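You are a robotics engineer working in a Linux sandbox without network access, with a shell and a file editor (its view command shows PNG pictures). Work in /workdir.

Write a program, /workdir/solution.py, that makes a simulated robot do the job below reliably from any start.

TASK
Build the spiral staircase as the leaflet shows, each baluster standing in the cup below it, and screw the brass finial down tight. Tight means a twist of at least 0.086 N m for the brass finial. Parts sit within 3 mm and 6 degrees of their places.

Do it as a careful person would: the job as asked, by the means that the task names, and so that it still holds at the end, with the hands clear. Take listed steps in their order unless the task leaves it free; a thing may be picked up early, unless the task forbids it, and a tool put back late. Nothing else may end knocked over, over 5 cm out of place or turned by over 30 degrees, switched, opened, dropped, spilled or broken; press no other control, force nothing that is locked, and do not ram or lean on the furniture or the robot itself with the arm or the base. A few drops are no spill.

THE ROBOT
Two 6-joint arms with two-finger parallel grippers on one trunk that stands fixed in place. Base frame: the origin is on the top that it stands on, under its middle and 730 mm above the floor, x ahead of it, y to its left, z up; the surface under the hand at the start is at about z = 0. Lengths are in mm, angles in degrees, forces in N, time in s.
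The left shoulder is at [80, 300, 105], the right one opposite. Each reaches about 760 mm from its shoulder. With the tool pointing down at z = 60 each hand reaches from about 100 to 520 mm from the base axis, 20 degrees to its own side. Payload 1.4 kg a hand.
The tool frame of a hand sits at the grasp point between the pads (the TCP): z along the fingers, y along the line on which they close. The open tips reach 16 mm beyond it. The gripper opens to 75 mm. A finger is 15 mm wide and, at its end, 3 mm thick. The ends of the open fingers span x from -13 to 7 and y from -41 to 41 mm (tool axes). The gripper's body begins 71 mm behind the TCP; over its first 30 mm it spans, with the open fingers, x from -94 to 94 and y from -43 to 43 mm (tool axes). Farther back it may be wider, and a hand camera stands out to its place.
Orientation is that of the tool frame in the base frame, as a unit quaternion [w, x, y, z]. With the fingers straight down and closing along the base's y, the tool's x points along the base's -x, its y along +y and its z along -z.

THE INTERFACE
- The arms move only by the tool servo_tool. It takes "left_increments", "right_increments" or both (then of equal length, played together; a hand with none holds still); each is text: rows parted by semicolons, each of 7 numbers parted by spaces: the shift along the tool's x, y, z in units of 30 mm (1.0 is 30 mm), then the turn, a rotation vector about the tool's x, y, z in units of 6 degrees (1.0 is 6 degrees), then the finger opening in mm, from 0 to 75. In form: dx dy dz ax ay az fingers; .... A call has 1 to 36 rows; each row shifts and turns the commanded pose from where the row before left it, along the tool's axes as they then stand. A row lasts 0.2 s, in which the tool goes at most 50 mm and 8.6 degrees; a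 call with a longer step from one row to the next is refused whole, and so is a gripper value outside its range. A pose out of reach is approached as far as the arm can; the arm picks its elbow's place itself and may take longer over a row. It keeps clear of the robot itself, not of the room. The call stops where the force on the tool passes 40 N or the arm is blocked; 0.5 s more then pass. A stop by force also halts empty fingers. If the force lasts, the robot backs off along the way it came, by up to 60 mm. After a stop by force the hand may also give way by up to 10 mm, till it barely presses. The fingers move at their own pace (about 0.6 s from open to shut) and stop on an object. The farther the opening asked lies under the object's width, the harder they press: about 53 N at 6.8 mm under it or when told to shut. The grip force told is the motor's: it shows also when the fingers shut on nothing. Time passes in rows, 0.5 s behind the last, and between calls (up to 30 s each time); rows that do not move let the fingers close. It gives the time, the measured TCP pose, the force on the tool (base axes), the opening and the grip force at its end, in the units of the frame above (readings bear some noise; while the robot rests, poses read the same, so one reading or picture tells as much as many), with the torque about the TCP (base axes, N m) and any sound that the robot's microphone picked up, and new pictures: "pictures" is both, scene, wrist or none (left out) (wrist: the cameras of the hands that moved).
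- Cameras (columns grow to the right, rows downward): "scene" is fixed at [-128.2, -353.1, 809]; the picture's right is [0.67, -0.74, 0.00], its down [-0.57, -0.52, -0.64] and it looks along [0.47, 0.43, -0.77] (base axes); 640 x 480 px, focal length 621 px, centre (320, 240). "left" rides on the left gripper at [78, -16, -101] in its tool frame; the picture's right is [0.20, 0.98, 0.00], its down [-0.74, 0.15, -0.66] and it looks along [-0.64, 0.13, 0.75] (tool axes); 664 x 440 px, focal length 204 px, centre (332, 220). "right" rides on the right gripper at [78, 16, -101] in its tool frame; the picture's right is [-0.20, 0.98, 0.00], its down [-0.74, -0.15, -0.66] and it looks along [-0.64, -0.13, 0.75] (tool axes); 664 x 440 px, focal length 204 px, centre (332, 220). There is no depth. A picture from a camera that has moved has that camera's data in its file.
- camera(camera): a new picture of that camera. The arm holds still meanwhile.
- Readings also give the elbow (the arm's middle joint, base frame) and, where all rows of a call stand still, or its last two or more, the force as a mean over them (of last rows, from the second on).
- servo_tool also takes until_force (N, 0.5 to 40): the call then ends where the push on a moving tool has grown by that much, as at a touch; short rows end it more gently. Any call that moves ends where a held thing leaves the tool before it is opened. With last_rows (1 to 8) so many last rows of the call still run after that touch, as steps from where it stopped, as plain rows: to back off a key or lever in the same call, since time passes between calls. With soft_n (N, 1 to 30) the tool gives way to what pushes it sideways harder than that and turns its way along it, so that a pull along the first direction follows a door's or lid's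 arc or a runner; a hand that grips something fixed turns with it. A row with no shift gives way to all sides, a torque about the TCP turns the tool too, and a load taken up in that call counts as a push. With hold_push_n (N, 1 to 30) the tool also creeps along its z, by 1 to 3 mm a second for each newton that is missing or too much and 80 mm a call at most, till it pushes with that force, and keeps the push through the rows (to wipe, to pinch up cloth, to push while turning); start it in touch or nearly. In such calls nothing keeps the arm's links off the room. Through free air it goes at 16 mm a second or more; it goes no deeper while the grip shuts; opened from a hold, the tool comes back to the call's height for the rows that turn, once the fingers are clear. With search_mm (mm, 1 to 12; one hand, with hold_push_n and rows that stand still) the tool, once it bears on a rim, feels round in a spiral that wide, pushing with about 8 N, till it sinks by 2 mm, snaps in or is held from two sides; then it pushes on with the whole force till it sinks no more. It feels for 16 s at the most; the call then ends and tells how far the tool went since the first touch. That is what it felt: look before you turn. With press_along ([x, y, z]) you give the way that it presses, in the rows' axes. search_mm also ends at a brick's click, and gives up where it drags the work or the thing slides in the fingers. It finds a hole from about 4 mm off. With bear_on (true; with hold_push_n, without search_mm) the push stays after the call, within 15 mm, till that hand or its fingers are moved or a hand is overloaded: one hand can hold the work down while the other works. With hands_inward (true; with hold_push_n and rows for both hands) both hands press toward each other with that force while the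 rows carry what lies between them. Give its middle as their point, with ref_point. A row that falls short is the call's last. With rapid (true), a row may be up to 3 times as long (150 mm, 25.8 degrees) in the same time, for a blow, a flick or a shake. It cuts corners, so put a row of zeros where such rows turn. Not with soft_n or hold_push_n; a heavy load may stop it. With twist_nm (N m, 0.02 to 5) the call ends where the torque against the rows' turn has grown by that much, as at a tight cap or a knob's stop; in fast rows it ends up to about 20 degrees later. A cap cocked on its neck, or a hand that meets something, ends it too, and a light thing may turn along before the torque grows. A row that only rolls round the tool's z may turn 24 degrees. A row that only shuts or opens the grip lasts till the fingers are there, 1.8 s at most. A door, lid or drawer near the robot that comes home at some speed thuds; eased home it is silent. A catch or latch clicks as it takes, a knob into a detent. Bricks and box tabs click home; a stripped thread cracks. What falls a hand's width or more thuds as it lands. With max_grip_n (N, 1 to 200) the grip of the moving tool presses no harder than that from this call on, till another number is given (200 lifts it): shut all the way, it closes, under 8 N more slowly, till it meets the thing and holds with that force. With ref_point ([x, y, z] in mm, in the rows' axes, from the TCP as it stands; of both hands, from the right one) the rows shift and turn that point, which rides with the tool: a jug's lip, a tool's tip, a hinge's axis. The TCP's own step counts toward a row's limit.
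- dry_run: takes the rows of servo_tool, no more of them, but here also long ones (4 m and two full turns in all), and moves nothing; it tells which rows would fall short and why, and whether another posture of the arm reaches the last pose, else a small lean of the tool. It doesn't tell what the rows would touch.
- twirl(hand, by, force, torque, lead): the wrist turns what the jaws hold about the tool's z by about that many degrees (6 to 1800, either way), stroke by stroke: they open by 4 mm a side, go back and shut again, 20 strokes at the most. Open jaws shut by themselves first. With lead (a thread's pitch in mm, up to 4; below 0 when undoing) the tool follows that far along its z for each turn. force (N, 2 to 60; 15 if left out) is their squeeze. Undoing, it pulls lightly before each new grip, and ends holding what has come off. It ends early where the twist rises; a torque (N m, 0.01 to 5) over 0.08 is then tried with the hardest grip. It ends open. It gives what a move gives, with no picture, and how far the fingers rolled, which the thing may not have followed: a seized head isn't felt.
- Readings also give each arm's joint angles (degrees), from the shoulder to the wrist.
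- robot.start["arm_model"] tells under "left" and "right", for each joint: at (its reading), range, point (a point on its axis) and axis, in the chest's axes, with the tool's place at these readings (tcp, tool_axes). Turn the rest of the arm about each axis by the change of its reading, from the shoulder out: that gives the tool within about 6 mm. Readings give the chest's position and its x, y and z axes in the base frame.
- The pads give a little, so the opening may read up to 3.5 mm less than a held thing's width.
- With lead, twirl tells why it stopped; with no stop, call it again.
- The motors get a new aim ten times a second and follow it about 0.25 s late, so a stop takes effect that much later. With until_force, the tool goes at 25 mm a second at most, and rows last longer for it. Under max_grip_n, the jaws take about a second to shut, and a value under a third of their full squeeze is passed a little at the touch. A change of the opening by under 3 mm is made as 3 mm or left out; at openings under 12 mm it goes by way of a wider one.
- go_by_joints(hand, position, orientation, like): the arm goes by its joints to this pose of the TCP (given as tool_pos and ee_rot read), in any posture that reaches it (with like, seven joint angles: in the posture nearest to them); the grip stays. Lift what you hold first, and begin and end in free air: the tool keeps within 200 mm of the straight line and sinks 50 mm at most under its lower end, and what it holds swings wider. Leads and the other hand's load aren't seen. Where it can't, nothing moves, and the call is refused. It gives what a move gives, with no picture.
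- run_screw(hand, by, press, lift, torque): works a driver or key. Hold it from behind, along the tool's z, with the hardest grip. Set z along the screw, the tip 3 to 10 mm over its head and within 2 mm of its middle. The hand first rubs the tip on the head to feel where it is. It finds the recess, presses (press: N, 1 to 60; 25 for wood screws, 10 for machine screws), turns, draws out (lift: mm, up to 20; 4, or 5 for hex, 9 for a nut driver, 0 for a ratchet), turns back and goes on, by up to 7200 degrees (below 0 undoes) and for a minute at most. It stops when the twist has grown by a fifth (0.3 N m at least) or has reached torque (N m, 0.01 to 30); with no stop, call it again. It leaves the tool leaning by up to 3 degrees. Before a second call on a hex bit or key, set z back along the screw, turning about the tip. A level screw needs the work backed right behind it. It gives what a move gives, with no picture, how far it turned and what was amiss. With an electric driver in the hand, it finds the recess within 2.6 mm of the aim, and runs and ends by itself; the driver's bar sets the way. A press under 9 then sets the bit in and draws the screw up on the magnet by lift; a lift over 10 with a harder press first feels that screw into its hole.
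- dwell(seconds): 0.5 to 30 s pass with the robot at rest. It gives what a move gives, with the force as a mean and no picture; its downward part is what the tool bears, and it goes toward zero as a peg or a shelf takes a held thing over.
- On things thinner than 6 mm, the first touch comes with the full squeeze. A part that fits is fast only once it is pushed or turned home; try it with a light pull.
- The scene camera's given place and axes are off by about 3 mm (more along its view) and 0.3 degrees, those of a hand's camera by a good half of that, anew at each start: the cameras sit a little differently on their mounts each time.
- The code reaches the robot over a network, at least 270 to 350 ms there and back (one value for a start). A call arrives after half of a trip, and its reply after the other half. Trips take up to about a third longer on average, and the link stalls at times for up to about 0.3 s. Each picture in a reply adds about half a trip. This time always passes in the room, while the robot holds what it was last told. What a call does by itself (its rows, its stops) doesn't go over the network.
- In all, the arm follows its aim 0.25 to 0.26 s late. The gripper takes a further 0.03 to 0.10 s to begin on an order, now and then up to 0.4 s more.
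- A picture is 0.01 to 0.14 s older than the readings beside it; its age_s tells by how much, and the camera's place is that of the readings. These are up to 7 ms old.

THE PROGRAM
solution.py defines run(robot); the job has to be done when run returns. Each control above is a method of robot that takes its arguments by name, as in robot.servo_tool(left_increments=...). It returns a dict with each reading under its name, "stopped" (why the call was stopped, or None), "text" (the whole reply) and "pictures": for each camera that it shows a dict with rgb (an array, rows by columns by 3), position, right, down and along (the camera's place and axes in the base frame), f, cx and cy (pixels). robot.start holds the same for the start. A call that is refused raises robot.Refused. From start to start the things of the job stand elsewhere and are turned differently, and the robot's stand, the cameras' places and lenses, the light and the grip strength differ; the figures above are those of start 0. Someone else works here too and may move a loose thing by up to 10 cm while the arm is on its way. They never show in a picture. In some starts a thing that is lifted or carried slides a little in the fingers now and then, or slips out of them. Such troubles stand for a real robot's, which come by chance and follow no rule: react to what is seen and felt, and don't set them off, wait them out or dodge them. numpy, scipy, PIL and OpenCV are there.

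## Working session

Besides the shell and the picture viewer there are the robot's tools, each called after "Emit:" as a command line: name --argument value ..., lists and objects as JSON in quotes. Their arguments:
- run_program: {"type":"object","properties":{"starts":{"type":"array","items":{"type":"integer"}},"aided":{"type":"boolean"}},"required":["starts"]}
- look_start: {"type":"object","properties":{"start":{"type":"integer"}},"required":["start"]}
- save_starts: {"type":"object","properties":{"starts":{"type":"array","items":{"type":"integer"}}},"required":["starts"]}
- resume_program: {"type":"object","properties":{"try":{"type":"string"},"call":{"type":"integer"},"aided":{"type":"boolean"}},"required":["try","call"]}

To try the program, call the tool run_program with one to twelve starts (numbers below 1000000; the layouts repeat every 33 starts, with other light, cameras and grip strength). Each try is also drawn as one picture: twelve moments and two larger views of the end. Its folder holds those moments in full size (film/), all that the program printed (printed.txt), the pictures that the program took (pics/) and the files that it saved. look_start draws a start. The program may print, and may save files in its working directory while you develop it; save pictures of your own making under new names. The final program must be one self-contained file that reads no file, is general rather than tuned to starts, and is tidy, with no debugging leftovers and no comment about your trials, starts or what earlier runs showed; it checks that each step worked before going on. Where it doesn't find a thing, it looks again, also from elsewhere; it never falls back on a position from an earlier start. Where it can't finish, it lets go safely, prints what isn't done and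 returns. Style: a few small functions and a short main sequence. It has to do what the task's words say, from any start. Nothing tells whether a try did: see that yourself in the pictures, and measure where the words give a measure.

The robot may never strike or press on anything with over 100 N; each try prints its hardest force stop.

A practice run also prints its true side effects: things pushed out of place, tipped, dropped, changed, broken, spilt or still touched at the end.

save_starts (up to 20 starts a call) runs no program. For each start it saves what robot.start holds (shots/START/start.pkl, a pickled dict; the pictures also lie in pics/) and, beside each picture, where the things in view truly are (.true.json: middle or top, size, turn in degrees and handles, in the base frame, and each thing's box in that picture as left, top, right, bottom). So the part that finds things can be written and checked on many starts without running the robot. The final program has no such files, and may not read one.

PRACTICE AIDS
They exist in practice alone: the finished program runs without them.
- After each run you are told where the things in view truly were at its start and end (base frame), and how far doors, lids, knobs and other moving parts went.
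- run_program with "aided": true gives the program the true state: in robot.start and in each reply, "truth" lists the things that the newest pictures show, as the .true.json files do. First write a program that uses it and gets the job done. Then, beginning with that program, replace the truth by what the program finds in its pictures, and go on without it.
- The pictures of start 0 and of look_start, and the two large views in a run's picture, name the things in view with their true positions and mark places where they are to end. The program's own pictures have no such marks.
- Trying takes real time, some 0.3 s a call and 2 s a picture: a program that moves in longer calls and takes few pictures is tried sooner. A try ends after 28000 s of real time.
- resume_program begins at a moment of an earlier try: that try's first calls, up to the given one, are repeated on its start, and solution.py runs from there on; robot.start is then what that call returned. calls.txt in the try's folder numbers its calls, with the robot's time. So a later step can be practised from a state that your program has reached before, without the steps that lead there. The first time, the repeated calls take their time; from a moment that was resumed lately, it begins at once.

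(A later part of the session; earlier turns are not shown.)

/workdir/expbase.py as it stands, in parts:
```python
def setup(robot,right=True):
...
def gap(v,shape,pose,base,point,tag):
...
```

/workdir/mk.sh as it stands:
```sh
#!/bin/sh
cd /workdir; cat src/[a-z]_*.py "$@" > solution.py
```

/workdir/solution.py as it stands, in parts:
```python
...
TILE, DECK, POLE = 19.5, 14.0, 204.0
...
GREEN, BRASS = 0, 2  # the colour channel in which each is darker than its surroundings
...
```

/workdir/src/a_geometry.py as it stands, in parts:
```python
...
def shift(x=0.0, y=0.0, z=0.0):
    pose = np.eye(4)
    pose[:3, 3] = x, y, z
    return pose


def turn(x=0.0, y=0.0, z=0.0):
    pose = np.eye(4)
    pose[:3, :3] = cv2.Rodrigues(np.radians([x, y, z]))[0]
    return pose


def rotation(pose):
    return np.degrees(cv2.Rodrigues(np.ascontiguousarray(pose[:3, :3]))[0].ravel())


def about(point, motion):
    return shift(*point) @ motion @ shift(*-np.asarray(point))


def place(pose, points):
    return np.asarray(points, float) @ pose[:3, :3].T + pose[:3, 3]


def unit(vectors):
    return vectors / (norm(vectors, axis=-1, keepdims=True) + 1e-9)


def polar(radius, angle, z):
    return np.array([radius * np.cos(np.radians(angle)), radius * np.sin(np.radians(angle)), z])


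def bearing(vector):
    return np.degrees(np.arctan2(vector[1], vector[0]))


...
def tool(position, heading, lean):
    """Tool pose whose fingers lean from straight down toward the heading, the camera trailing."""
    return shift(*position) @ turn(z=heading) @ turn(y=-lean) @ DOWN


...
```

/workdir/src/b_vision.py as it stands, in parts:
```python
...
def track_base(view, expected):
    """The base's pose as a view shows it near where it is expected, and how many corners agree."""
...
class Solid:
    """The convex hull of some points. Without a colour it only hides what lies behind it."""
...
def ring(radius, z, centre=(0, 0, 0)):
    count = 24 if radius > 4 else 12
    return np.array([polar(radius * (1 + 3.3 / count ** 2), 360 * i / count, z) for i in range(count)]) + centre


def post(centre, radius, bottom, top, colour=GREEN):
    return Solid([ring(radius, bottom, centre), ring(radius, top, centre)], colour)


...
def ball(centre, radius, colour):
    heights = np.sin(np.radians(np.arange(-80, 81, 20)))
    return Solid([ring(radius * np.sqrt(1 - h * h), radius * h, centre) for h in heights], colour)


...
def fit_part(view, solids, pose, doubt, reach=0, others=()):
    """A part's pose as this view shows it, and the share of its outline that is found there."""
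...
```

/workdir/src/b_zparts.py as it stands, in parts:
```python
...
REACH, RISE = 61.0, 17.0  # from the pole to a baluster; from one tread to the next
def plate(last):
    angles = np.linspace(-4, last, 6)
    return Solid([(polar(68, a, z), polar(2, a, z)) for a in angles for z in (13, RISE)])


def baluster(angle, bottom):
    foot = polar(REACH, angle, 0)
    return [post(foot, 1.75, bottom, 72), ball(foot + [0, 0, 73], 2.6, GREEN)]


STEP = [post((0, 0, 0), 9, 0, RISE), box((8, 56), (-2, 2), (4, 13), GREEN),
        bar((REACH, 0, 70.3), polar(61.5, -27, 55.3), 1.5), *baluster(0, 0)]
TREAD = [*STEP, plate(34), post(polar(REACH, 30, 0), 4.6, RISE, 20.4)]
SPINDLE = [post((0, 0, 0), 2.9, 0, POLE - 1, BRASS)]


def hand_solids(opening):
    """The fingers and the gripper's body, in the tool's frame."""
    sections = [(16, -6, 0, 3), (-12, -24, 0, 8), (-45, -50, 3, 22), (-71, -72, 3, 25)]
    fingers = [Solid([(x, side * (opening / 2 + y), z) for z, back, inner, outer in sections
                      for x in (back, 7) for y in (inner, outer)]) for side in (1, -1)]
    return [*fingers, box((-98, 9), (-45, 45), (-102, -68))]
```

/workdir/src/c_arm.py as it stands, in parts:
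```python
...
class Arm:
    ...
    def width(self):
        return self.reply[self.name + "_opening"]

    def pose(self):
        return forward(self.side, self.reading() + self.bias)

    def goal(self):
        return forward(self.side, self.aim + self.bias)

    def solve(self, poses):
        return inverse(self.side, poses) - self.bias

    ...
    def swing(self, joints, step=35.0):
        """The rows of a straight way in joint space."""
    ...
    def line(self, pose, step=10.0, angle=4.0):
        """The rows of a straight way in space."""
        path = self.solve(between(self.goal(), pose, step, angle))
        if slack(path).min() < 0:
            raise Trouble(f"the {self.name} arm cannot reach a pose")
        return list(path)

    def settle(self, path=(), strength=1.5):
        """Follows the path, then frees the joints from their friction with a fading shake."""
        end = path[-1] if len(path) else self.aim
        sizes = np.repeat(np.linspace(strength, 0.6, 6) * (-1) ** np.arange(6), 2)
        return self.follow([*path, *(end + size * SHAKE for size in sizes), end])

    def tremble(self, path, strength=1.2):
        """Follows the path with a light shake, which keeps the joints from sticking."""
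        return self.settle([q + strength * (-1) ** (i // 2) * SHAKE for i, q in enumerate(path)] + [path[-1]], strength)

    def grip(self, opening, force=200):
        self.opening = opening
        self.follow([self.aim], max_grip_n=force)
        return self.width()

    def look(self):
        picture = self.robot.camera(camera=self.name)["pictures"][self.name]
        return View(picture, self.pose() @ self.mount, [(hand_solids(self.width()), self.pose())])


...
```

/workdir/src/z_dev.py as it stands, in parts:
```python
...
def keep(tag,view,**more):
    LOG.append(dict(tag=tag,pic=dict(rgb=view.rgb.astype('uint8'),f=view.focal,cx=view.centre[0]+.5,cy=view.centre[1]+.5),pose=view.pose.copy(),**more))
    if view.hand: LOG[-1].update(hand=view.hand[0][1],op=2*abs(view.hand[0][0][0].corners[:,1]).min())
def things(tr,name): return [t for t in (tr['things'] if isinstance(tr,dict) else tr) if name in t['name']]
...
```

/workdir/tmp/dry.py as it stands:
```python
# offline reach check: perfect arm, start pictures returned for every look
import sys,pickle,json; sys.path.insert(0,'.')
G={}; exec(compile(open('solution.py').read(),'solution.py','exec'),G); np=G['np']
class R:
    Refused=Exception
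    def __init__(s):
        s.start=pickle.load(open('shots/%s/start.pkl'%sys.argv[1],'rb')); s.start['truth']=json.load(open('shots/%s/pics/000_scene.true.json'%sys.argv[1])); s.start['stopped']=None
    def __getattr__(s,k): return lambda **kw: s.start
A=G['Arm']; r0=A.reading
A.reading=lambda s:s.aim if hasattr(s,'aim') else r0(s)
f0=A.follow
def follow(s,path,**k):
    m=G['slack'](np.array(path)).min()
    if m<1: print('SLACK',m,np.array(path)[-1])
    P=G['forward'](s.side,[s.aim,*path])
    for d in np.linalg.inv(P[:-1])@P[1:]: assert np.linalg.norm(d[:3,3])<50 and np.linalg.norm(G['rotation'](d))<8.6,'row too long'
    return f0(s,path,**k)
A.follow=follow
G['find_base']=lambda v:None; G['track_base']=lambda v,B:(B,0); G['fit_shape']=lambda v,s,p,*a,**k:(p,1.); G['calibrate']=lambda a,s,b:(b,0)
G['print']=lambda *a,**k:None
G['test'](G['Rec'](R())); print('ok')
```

View /workdir/tmp/a.png

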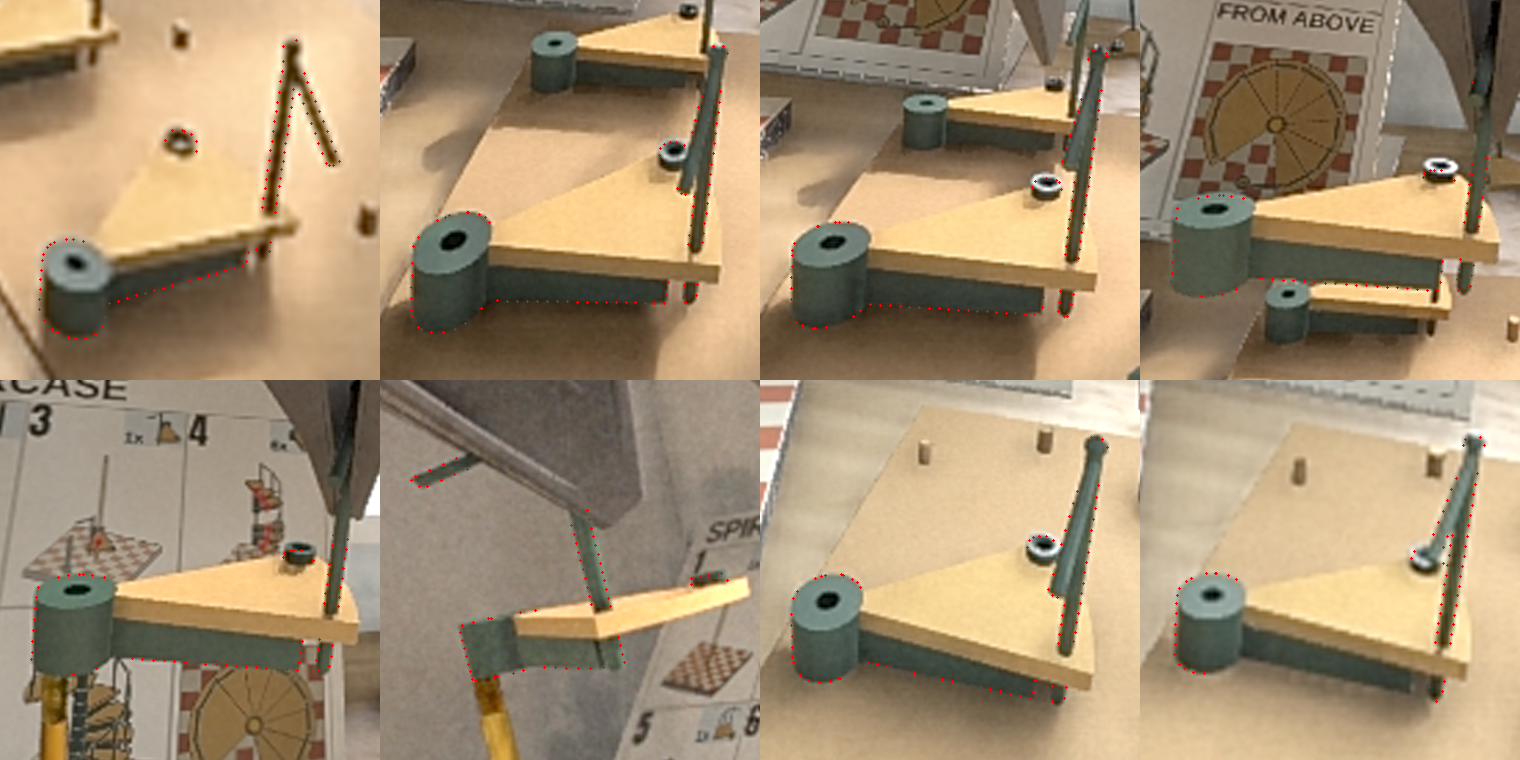

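```bash
cd /workdir; python3 - <<'E'
s=open('src/b_zparts.py').read()
a=s.index('def baluster'); b=s.index('def hand_solids')
s=s[:a]+'''def baluster(angle, bottom):
    foot = polar(REACH, angle, 0)
    return [post(foot, 1.73, bottom, 72), ball(foot + [0, 0, 73.4], 2.4, GREEN)]


STEP = [post((0, 0, 0), 8.85, 0, RISE), box((8, 54.9), (-1.5, 1.5), (1.3, 13), GREEN),
        bar((REACH, 0, 70.6), (55.8, -24.7, 57.1), 1.46), *baluster(0, 1.5)]
TREAD = [*STEP, plate(34.5), post(polar(REACH, 30, 0), 4.55, RISE, 20.3)]
SPINDLE = [Solid([ring(2.9, 0), ring(2.9, POLE - 1.2), ring(1.7, POLE)], BRASS)]
TIP = [Solid([ring(2.9, POLE - 30), ring(2.9, POLE - 1.2), ring(1.7, POLE)], BRASS)]


'''+s[b:]
open('src/b_zparts.py','w').write(s)
s=open('expbase.py').read()
s=s[:s.index('def gap')]+'''def gap(v,shape,pose,base,tag,oth=()):
    "part in the pole's frame as seen by one view"
    T,s2=fit_part(v,shape,pose,[4,4,4,1,1,1],10,oth)
    B,n=track_base(v,base); B=B if n>=12 else base
    top=B@shift(z=POLE); o=[*oth,(shape,T)]
    P,s0=fit_part(v,TIP,B,[4,4,4,.01,.01,.01],10,o)
    P,s1=fit_part(v,[Solid(SPINDLE[0].corners-[0,0,POLE],BRASS)],P@shift(z=POLE),[3,3,2,.4,.4,.01],0,o); keep(tag,v,P=P@shift(z=-POLE),T=T,T0=pose,B=B)
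    rel=shift(*-P[:3,3])@T; rel=turn(*-np.cross([0,0,1],P[:3,2])*57.3)@rel; u=unit(P[:3,3]-v.eye); n_=unit(np.cross(u,[0,0,1]))
    print('  ',tag,'n',n,'share %.2f %.2f %.2f'%(s0,s1,s2),'d',rel[:3,3],'lat %.2f tilt %.2f'%(rel[:3,3]@n_,rel[:3,2]@n_*57.3),'pole',P[:3,3]-place(base,[0,0,POLE]))
    return rel,n_
def fuse(E):
    N=np.array([n[:2] for _,n in E]); d=np.linalg.solve(N,[r[:3,3]@n for r,n in E]); a=np.linalg.solve(N,[r[:3,2]@n for r,n in E])
    return np.r_[d,E[1][0][2,3]],np.degrees([-a[1],a[0],0])
'''
open('expbase.py','w').write(s)
E
cat > exp7.py <<'E'
def test(robot):
    L,R,base=setup(robot)
    part=shift(355.6,-2.7,5)@turn(z=-90)
    G=tool(polar(REACH,-3.5,62),78,40)   # tool in the tread frame
    L.opening=30
    L.follow(L.swing(L.solve(tool([250,40,240],-30,35)))); L.settle(L.swing(L.solve(shift(z=70)@part@G)))
    for h,reach in ((30,18),(0,6)):
        v=L.look(); part,sh=fit_part(v,TREAD,part,[4,4,4,.5,.5,2],reach); keep('pick',v,T=part); print('part',part[:3,3],rotation(part),sh)
        L.settle(L.line(shift(z=h)@part@G))
    held=inv(L.pose())@part
    print('err',(L.pose()-L.goal())[:3,3],'width',L.grip(0,40))
    L.tremble(L.line(shift(z=25)@L.goal(),2.5)); L.follow(L.line(shift(z=70)@L.goal()))
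    v=L.look(); T,sh=fit_part(v,TREAD,L.pose()@held,[3,3,3,.5,.5,1],6); keep('held',v,T=T); held=inv(L.pose())@T
    print('in hand',(G@held)[:3,3],rotation(G@held),sh,L.width())
    top=lambda h,a=-106: shift(*base[:2,3],DECK+POLE+h)@turn(z=a)
    L.follow(L.swing(L.solve(shift(-50,-30,15)@top(10)@inv(held)))); L.settle(L.line(top(12)@inv(held)))
    R.settle(R.swing(R.solve(tool([345,-110,235],15,45))))
    both=lambda tag:fuse([gap(a.look(),TREAD,L.pose()@held,base,tag+a.name[0],[(hand_solids(3),L.pose())] if a is R else []) for a in (L,R)])
    for h in (5,4,4,4):
        d,tilt=both('top'); print('d',d,'tilt',tilt,'lag',(L.pose()-L.goal())[:3,3])
        if norm(d[:2])<.7 and d[2]<6: break
        L.settle([L.solve(shift(*([0,0,h]-d))@about((L.pose()@held)[:3,3],turn(*-tilt))@L.pose())])
    L.tremble(L.line(shift(z=-d[2]-9)@L.goal(),1.)); lag=(L.pose()-L.goal())[:3,3]; print('lag',lag,L.reply['left_contact_force'])
    print(both('on'))
    if lag[2]>4: return
    R.follow(R.swing(R.solve(tool([310,-140,220],25,35))))
    def state(tag):
        print(tag,'lag',(L.pose()-L.goal())[:3,3],L.reply['left_contact_force'],L.width(),[(t['centre'],t['yaw'],t['tilt']) for t in things(robot.truth,'base')])
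        for a in (R,L):
            v=a.look(); B,n=track_base(v,base); T,sh=fit_part(v,TREAD,L.pose()@held,[3,3,3,1,1,1],8,[(hand_solids(3),L.pose())]); keep(tag+a.name[0],v,T=T,B=B)
            print('  ',a.name,n,'base',(inv(base)@B)[:3,3],rotation(inv(base)@B),'tread',(inv(B)@T)[:3,3],rotation(inv(B)@T),round(sh,2))
        return inv(B)@T
    for i in range(3):
        L.tremble(L.line(shift(z=-50)@L.goal(),4.)); rel=state('down')
    axis=(L.goal()@held)[:3,3]; g=L.goal(); a=-75-bearing(rel[:3,0]); dz=rel[2,3]-8
    L.tremble(list(L.solve([shift(z=-dz*t)@about(axis,turn(z=a*t))@g for t in np.linspace(0,1,25)[1:]]))); rel=state('turned')
    L.settle([L.solve(about(axis,turn(z=-75-bearing(rel[:3,0])))@shift(z=6-rel[2,3])@L.goal())]); rel=state('aimed')
    L.tremble(L.line(shift(z=-rel[2,3]-2)@L.goal(),1.)); rel=state('seated')
    L.grip(20); L.follow(L.line(L.goal()@shift(z=-50))); v=L.look(); B,n=track_base(v,base); T,sh=fit_part(v,TREAD,B@turn(z=-75),[2,2,2,1,1,2],4); keep('free',v,T=T)
    print('free',n,(inv(B)@T)[:3,3],rotation(inv(B)@T),sh)
E
./mk.sh expbase.py exp7.py; sed -i "s/G\['fit_shape'\]/G['fit_part']/" tmp/dry.py; python3 tmp/dry.py 0
```

```text
ok
```

Emit:
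run_program --starts '[0]' --aided true

```text
start 0: the program ran to its end; ended at 165 s after 71 calls; force stops 0; side effects: none; picture: runs/013_start0/film.png
truly, at the start (base frame, mm): tiled stair base middle [373.0, 125.0, 109.0], turned -83.0 degrees; stair tread middle [270.0, -32.0, 42.0], turned -90.0 degrees; stair tread middle [245.0, -138.0, 38.0], turned -1.0 degrees; stair tread middle [362.0, -32.0, 42.0], turned -90.0 degrees; stair tread middle [110.0, -76.0, 35.0], turned 100.0 degrees; stair tread middle [454.0, -32.0, 42.0], turned -90.0 degrees; stair tread middle [606.0, -128.0, 35.0], turned 47.0 degrees; stair tread middle [419.0, 306.0, 36.0], turned -98.0 degrees; stair landing middle [109.0, 94.0, 33.0], turned 107.0 degrees; pole sleeve middle [242.0, 120.0, 33.0], turned -90.0 degrees; newel post middle [242.0, 70.0, 39.0], turned -90.0 degrees; brass finial middle [240.0, 227.0, 12.0], turned -90.0 degrees; glazed side panel middle [433.0, -294.0, 45.0], turned -90.0 degrees; glazed side panel middle [471.0, -294.0, 45.0], turned -90.0 degrees; glazed roof panel middle [352.0, -282.0, 9.0], turned -90.0 degrees; glazed roof panel middle [260.0, -282.0, 9.0], turned -90.0 degrees
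truly, at the end (base frame, mm): tiled stair base middle [373.0, 125.0, 109.0], turned -83.0 degrees; stair tread middle [270.0, -32.0, 42.0], turned -90.0 degrees; stair tread middle [245.0, -138.0, 38.0], turned -1.0 degrees; stair tread middle [348.0, 107.0, 50.0], turned -158.0 degrees; stair tread middle [110.0, -76.0, 35.0], turned 100.0 degrees; stair tread middle [454.0, -32.0, 42.0], turned -90.0 degrees; stair tread middle [606.0, -128.0, 35.0], turned 47.0 degrees; stair tread middle [419.0, 306.0, 36.0], turned -98.0 degrees; stair landing middle [109.0, 94.0, 33.0], turned 107.0 degrees; pole sleeve middle [242.0, 120.0, 33.0], turned -90.0 degrees; newel post middle [242.0, 70.0, 39.0], turned -90.0 degrees; brass finial middle [240.0, 227.0, 12.0], turned -90.0 degrees; glazed roof panel middle [352.0, -282.0, 9.0], turned -90.0 degrees; glazed side panel middle [433.0, -294.0, 45.0], turned -90.0 degrees; glazed roof panel middle [260.0, -282.0, 9.0], turned -90.0 degrees; glazed side panel middle [471.0, -294.0, 45.0], turned -90.0 degrees
63]
   topl n 0 share 0.75 0.47 0.95 d [11.7   1.53  9.52] lat -0.34 tilt -0.05 pole [-9.66 -1.04 -0.74]
   topr n 10 share 0.75 0.75 0.77 d [1.07 1.89 5.98] lat -0.05 tilt 0.56 pole [ 2.12 -0.64 -3.98]
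d [0.16 0.36 5.98] tilt [-0.13  0.72  0.  ] lag [ 0.82 -0.27 -3.11]
lag [ 0.66  0.05 -2.43] [0.4, 0.3, -0.6]
   onl n 0 share 0.64 0.58 0.97 d [ 4.73  1.03 -7.49] lat -0.56 tilt -0.02 pole [-2.85 -0.18  2.02]
   onr n 7 share 0.69 0.81 0.79 d [  2.33   3.87 -12.51] lat 0.03 tilt 0.48 pole [ 0.72 -2.6   0.  ]
(array([  0.39,   0.6 , -12.51]), array([-0.08,  0.6 ,  0.  ]))
down lag [-0.3  -0.16 -7.2 ] [-0.7, -0.4, -2.3] 2.7 [([373.0, 125.0, 109.0], -83.0, 0)]
   right 22 base [ 1.82 -4.13  2.01] [ 0.83  0.2  -1.48] tread [ -0.45  19.81 140.79] [  0.35   0.32 -24.15] 0.83
   left 12 base [0.53 2.41 2.72] [ 0.44 -0.4   0.3 ] tread [  0.16   0.68 141.3 ] [ -0.82   0.39 -24.76] 0.8
down lag [-0.55 -1.08 -3.95] [1.9, -1.9, 0.3] 2.7 [([373.0, 125.0, 109.0], -83.0, 0)]
   right 21 base [ 1.3  -3.63  2.52] [ 0.89  0.27 -1.55] tread [ 0.07 19.75 93.47] [ -0.69   0.58 -24.59] 0.73
   left 19 base [1.21 2.   3.36] [ 0.34 -0.28  0.28] tread [-0.24  0.17 93.79] [ -0.66   0.35 -24.32] 0.79
down lag [-1.21 -0.71 -1.88] [1.3, -0.3, 0.0] 2.7 [([373.0, 125.0, 109.0], -83.0, 0)]
   right 21 base [ 0.71 -3.14  2.69] [ 0.98  0.26 -1.4 ] tread [ 2.04 17.92 46.85] [ -1.15  -0.35 -24.64] 0.71
   left 20 base [1.14 1.21 3.54] [ 0.33 -0.36  0.24] tread [-0.01  0.61 45.28] [ -0.53   0.03 -24.27] 0.9
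turned lag [-4.44 -2.38 -1.41] [-0.2, -1.2, -0.1] 2.7 [([373.0, 125.0, 109.0], -83.0, 0)]
   right 13 base [ 0.49 -2.72  3.44] [ 0.94  0.36 -1.42] tread [ 9.37 -1.41 -0.8 ] [ -2.66  -3.33 -73.77] 0.23
   left 15 base [ 1.05 -4.02  2.78] [ 0.19 -0.25  0.12] tread [0.53 0.03 8.02] [ -0.03  -2.15 -73.16] 0.96
aimed lag [-5.46 -2.81 -2.72] [-0.6, -0.6, -0.8] 2.7 [([373.0, 125.0, 109.0], -83.0, 0)]
   right 16 base [-0.22 -2.24  3.15] [ 0.98  0.35 -1.42] tread [ 1.49  3.83 10.09] [ -1.18  -1.39 -73.04] 0.2
   left 11 base [ 1.91 -5.03  2.71] [ 0.21 -0.28  0.03] tread [ 0.16 -0.31  4.77] [ -1.26  -2.37 -76.31] 0.88
seated lag [-5.31 -1.74 -1.  ] [-1.9, -1.1, 0.1] 2.7 [([373.0, 125.0, 109.0], -83.0, 0)]
   right 12 base [-0.44 -1.92  3.32] [ 1.16  0.51 -1.35] tread [10.64 -5.89 -6.65] [ -3.75  -3.06 -77.07] 0.25
   left 13 base [ 1.1  -4.56  2.34] [ 0.25 -0.27  0.15] tread [0.72 0.12 0.05] [  0.15  -2.41 -76.33] 0.91
free 23 [ 0.23  0.34 -0.26] [ -0.75   1.32 -75.21] 0.8470588235294118
real s 142
```

```bash
cd /workdir; ls; wc -l src/*.py expbase.py exp7.py dev.py
```

```text
dev.py
exp1.py
exp2.py
exp3.py
exp4.py
exp5.py
exp6.py
exp7.py
expbase.py
explib.py
geo.py
mk.sh
pics
runs
shots
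solution.py
src
start0
tmp
vis0.py
  133 src/a_geometry.py
  277 src/b_vision.py
   30 src/b_zparts.py
  105 src/c_arm.py
   22 src/z_dev.py
   29 expbase.py
   40 exp7.py
   31 dev.py
  667 total
```

```bash
cd /workdir; cat src/a_geometry.py src/c_arm.py
```

```text
"""Builds the spiral staircase: newel post, seven treads, landing, sleeve and finial."""
import cv2
import numpy as np
from numpy.linalg import inv, norm
from scipy.optimize import least_squares
from scipy.spatial import ConvexHull


class Trouble(Exception):
    """A step that cannot be finished."""


# ---------------------------------------------------------------- poses (4 x 4, mm and degrees)

def shift(x=0.0, y=0.0, z=0.0):
    pose = np.eye(4)
    pose[:3, 3] = x, y, z
    return pose


def turn(x=0.0, y=0.0, z=0.0):
    pose = np.eye(4)
    pose[:3, :3] = cv2.Rodrigues(np.radians([x, y, z]))[0]
    return pose


def rotation(pose):
    return np.degrees(cv2.Rodrigues(np.ascontiguousarray(pose[:3, :3]))[0].ravel())


def about(point, motion):
    return shift(*point) @ motion @ shift(*-np.asarray(point))


def place(pose, points):
    return np.asarray(points, float) @ pose[:3, :3].T + pose[:3, 3]


def unit(vectors):
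    return vectors / (norm(vectors, axis=-1, keepdims=True) + 1e-9)


def polar(radius, angle, z):
    return np.array([radius * np.cos(np.radians(angle)), radius * np.sin(np.radians(angle)), z])


def bearing(vector):
    return np.degrees(np.arctan2(vector[1], vector[0]))


def wrap(angle):
    return (angle + 180) % 360 - 180


def between(start, end, step=10.0, angle=4.0):
    """Poses along the straight way from start (left out) to end."""
    move, spin = end[:3, 3] - start[:3, 3], rotation(inv(start) @ end)
    count = int(np.ceil(max(norm(move) / step, norm(spin) / angle, 1e-6)))
    return [shift(*move * i / count) @ start @ turn(*spin * i / count) for i in range(1, count + 1)]


def from_reading(position, quaternion):
    w, axis = quaternion[0], np.array(quaternion[1:])
    return shift(*position) @ turn(*unit(axis) * np.degrees(2 * np.arctan2(norm(axis), w)))


def quaternion_of(pose):
    spin = rotation(pose)
    half = np.radians(norm(spin)) / 2
    return [float(v) for v in (np.cos(half), *unit(spin) * np.sin(half))]


# ---------------------------------------------------------------- kinematics

DOWN = np.diag([-1.0, 1, -1, 1])
LOWEST = np.array([-148, -88, 2, -88, 2, -118.0])
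HIGHEST = np.array([173, 118, 175, 88, 178, 118.0])
WRIST_TO_TCP = np.array([44, 0, 166.3])


def tool(position, heading, lean):
    """Tool pose whose fingers lean from straight down toward the heading, the camera trailing."""
    return shift(*position) @ turn(z=heading) @ turn(y=-lean) @ DOWN


def joint_turns(axis, angles):
    a, b = (axis + 1) % 3, (axis + 2) % 3
    poses = np.zeros(np.shape(angles) + (4, 4)) + np.eye(4)
    cos, sin = np.cos(np.radians(angles)), np.sin(np.radians(angles))
    poses[..., a, a], poses[..., a, b], poses[..., b, a], poses[..., b, b] = cos, -sin, sin, cos
    return poses


def links(side, joints):
    """Frames of shoulder, elbow, forearm's end and tool; side is 1 for the left arm, -1 for the right."""
    q = np.moveaxis(np.asarray(joints, float), -1, 0)
    shoulder = shift(60, 300 * side, 105) @ joint_turns(2, -side * q[0]) @ shift(x=20)
    elbow = shoulder @ joint_turns(1, q[1]) @ shift(z=264)
    forearm = elbow @ joint_turns(1, q[2] - 90) @ shift(245, 0, 60)
    wrist = forearm @ joint_turns(1, q[3] - 90) @ shift(z=-74) @ joint_turns(0, side * (q[4] - 90))
    return shoulder, elbow, forearm, wrist @ joint_turns(2, side * q[5]) @ DOWN @ shift(*WRIST_TO_TCP)


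def forward(side, joints):
    return links(side, joints)[-1]


def inverse(side, poses):
    """Joint angles for tool poses; very large where a pose is out of reach."""
    poses = np.asarray(poses)
    wrist = poses[..., :3, 3] - poses[..., :3, :3] @ WRIST_TO_TCP - [60, 300 * side, 105]
    azimuth = np.degrees(np.arctan2(wrist[..., 1], wrist[..., 0]))
    local = joint_turns(2, -azimuth) @ poses @ DOWN
    pitch = np.arctan2(local[..., 0, 2], local[..., 2, 2])
    swing = np.arcsin(np.clip(-local[..., 1, 2], -1, 1))
    roll = np.arctan2(local[..., 1, 0], local[..., 1, 1])
    x = np.hypot(wrist[..., 0], wrist[..., 1]) - 20 + 74 * np.sin(pitch)
    z = wrist[..., 2] + 74 * np.cos(pitch)
    forearm = np.hypot(245, 60)
    cos = (x * x + z * z - 264 ** 2 - forearm ** 2) / (2 * 264 * forearm)
    bend = np.arccos(np.clip(cos, -1, 1))
    q2 = np.degrees(np.arctan2(x, z) - np.arctan2(forearm * np.sin(bend), 264 + forearm * cos))
    q3 = np.degrees(bend + np.arctan2(60, 245))
    joints = np.stack([-side * azimuth, q2, q3, np.degrees(pitch) + 180 - q2 - q3,
                       90 + side * np.degrees(swing), side * np.degrees(roll)], -1)
    return np.where(np.abs(cos)[..., None] < 0.985, joints, 999.0)


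def slack(joints):
    """Degrees left to the nearest joint limit."""
    return np.minimum(joints - LOWEST, HIGHEST - joints).min(-1)


# ---------------------------------------------------------------- arms

FRICTION = np.array([0.45, 0.75, 1.0, 1.1, 0.7, 0.7])  # degrees by which each joint trails its command
SHAKE = FRICTION * [1, 1, -1, 1, 1, 1]


class Arm:
    """One arm. Poses are true ones: the joint readings are corrected by `bias`."""

    def __init__(self, robot, name):
        self.robot, self.name, self.side = robot, name, 1 if name == "left" else -1
        self.reply, self.bias, self.opening = robot.start, np.zeros(6), 75.0
        self.aim = self.reading()
        self.given_mount = inv(self.pose()) @ camera_pose(robot.start["pictures"][name])
        self.mount = self.given_mount

    def reading(self):
        return np.delete(self.reply[self.name + "_joint angles"], 2)

    def width(self):
        return self.reply[self.name + "_opening"]

    def pose(self):
        return forward(self.side, self.reading() + self.bias)

    def goal(self):
        return forward(self.side, self.aim + self.bias)

    def solve(self, poses):
        return inverse(self.side, poses) - self.bias

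    def anchor(self):
        """Ties the robot's commanded pose to the aim kept here."""
        pose = forward(self.side, self.aim)
        self.reply = self.robot.go_by_joints(hand=self.name, position=pose[:3, 3].tolist(),
                                             orientation=quaternion_of(pose))

    def follow(self, path, **options):
        """Moves through joint positions, one to a row; False if the robot stopped on the way."""
        for first in range(0, len(path), 36):
            part = np.clip(path[first:first + 36], LOWEST + 0.5, HIGHEST - 0.5)
            poses = forward(self.side, [self.aim, *part])
            rows = [[*step[:3, 3] / 30, *rotation(step) / 6, self.opening] for step in inv(poses[:-1]) @ poses[1:]]
            text = ";".join(" ".join(f"{value:.6f}" for value in row) for row in rows)
            self.reply = self.robot.servo_tool(**{self.name + "_increments": text}, **options)
            self.aim = part[-1]
            if self.reply["stopped"] or any("reach" in key for key in self.reply):
                self.aim = self.reading()
                return False
        return True

    def swing(self, joints, step=35.0):
        """The rows of a straight way in joint space."""
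        for count in range(1, 200):
            path = np.linspace(self.aim, joints, count + 1)
            poses = forward(self.side, path)
            if all(norm(move[:3, 3]) <= step and norm(rotation(move)) <= 7 for move in inv(poses[:-1]) @ poses[1:]):
                break
        return list(path[1:])

    def line(self, pose, step=10.0, angle=4.0):
        """The rows of a straight way in space."""
        path = self.solve(between(self.goal(), pose, step, angle))
        if slack(path).min() < 0:
            raise Trouble(f"the {self.name} arm cannot reach a pose")
        return list(path)

    def settle(self, path=(), strength=1.5):
        """Follows the path, then frees the joints from their friction with a fading shake."""
        end = path[-1] if len(path) else self.aim
        sizes = np.repeat(np.linspace(strength, 0.6, 6) * (-1) ** np.arange(6), 2)
        return self.follow([*path, *(end + size * SHAKE for size in sizes), end])

    def tremble(self, path, strength=1.2):
        """Follows the path with a light shake, which keeps the joints from sticking."""
        return self.settle([q + strength * (-1) ** (i // 2) * SHAKE for i, q in enumerate(path)] + [path[-1]], strength)

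    def grip(self, opening, force=200):
        self.opening = opening
        self.follow([self.aim], max_grip_n=force)
        return self.width()

    def look(self):
        picture = self.robot.camera(camera=self.name)["pictures"][self.name]
        return View(picture, self.pose() @ self.mount, [(hand_solids(self.width()), self.pose())])


def calibrate(arms, sightings, base):
    """Finds joint biases, camera mounts and the base's pose from (arm, joints, base in camera) sightings."""
    def adopt(x):
        for i, arm in enumerate(arms):
            bias, mount = x[3 + 12 * i:9 + 12 * i], x[9 + 12 * i:15 + 12 * i]
            arm.bias, arm.mount = bias.copy(), arm.given_mount @ shift(*mount[:3]) @ turn(*mount[3:])
        return shift(x[0], x[1], DECK) @ turn(z=x[2])

    def misses(x):
        pose = adopt(x)
        errors = [arm.solve(pose @ inv(arm.mount @ seen)) - joints for arm, joints, seen in sightings]
        return np.r_[np.ravel(errors) / 0.2, x[3:] / np.tile(np.repeat([2.5, 2.5, 1.5, 0.2], 3), len(arms))]

    start = np.r_[base[:2, 3], bearing(base[:3, 0]), np.zeros(12 * len(arms))]
    result = least_squares(misses, start, loss="soft_l1")
    return adopt(result.x), abs(result.fun[:6 * len(sightings)]).reshape(-1, 6).max(1) * 0.2
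```

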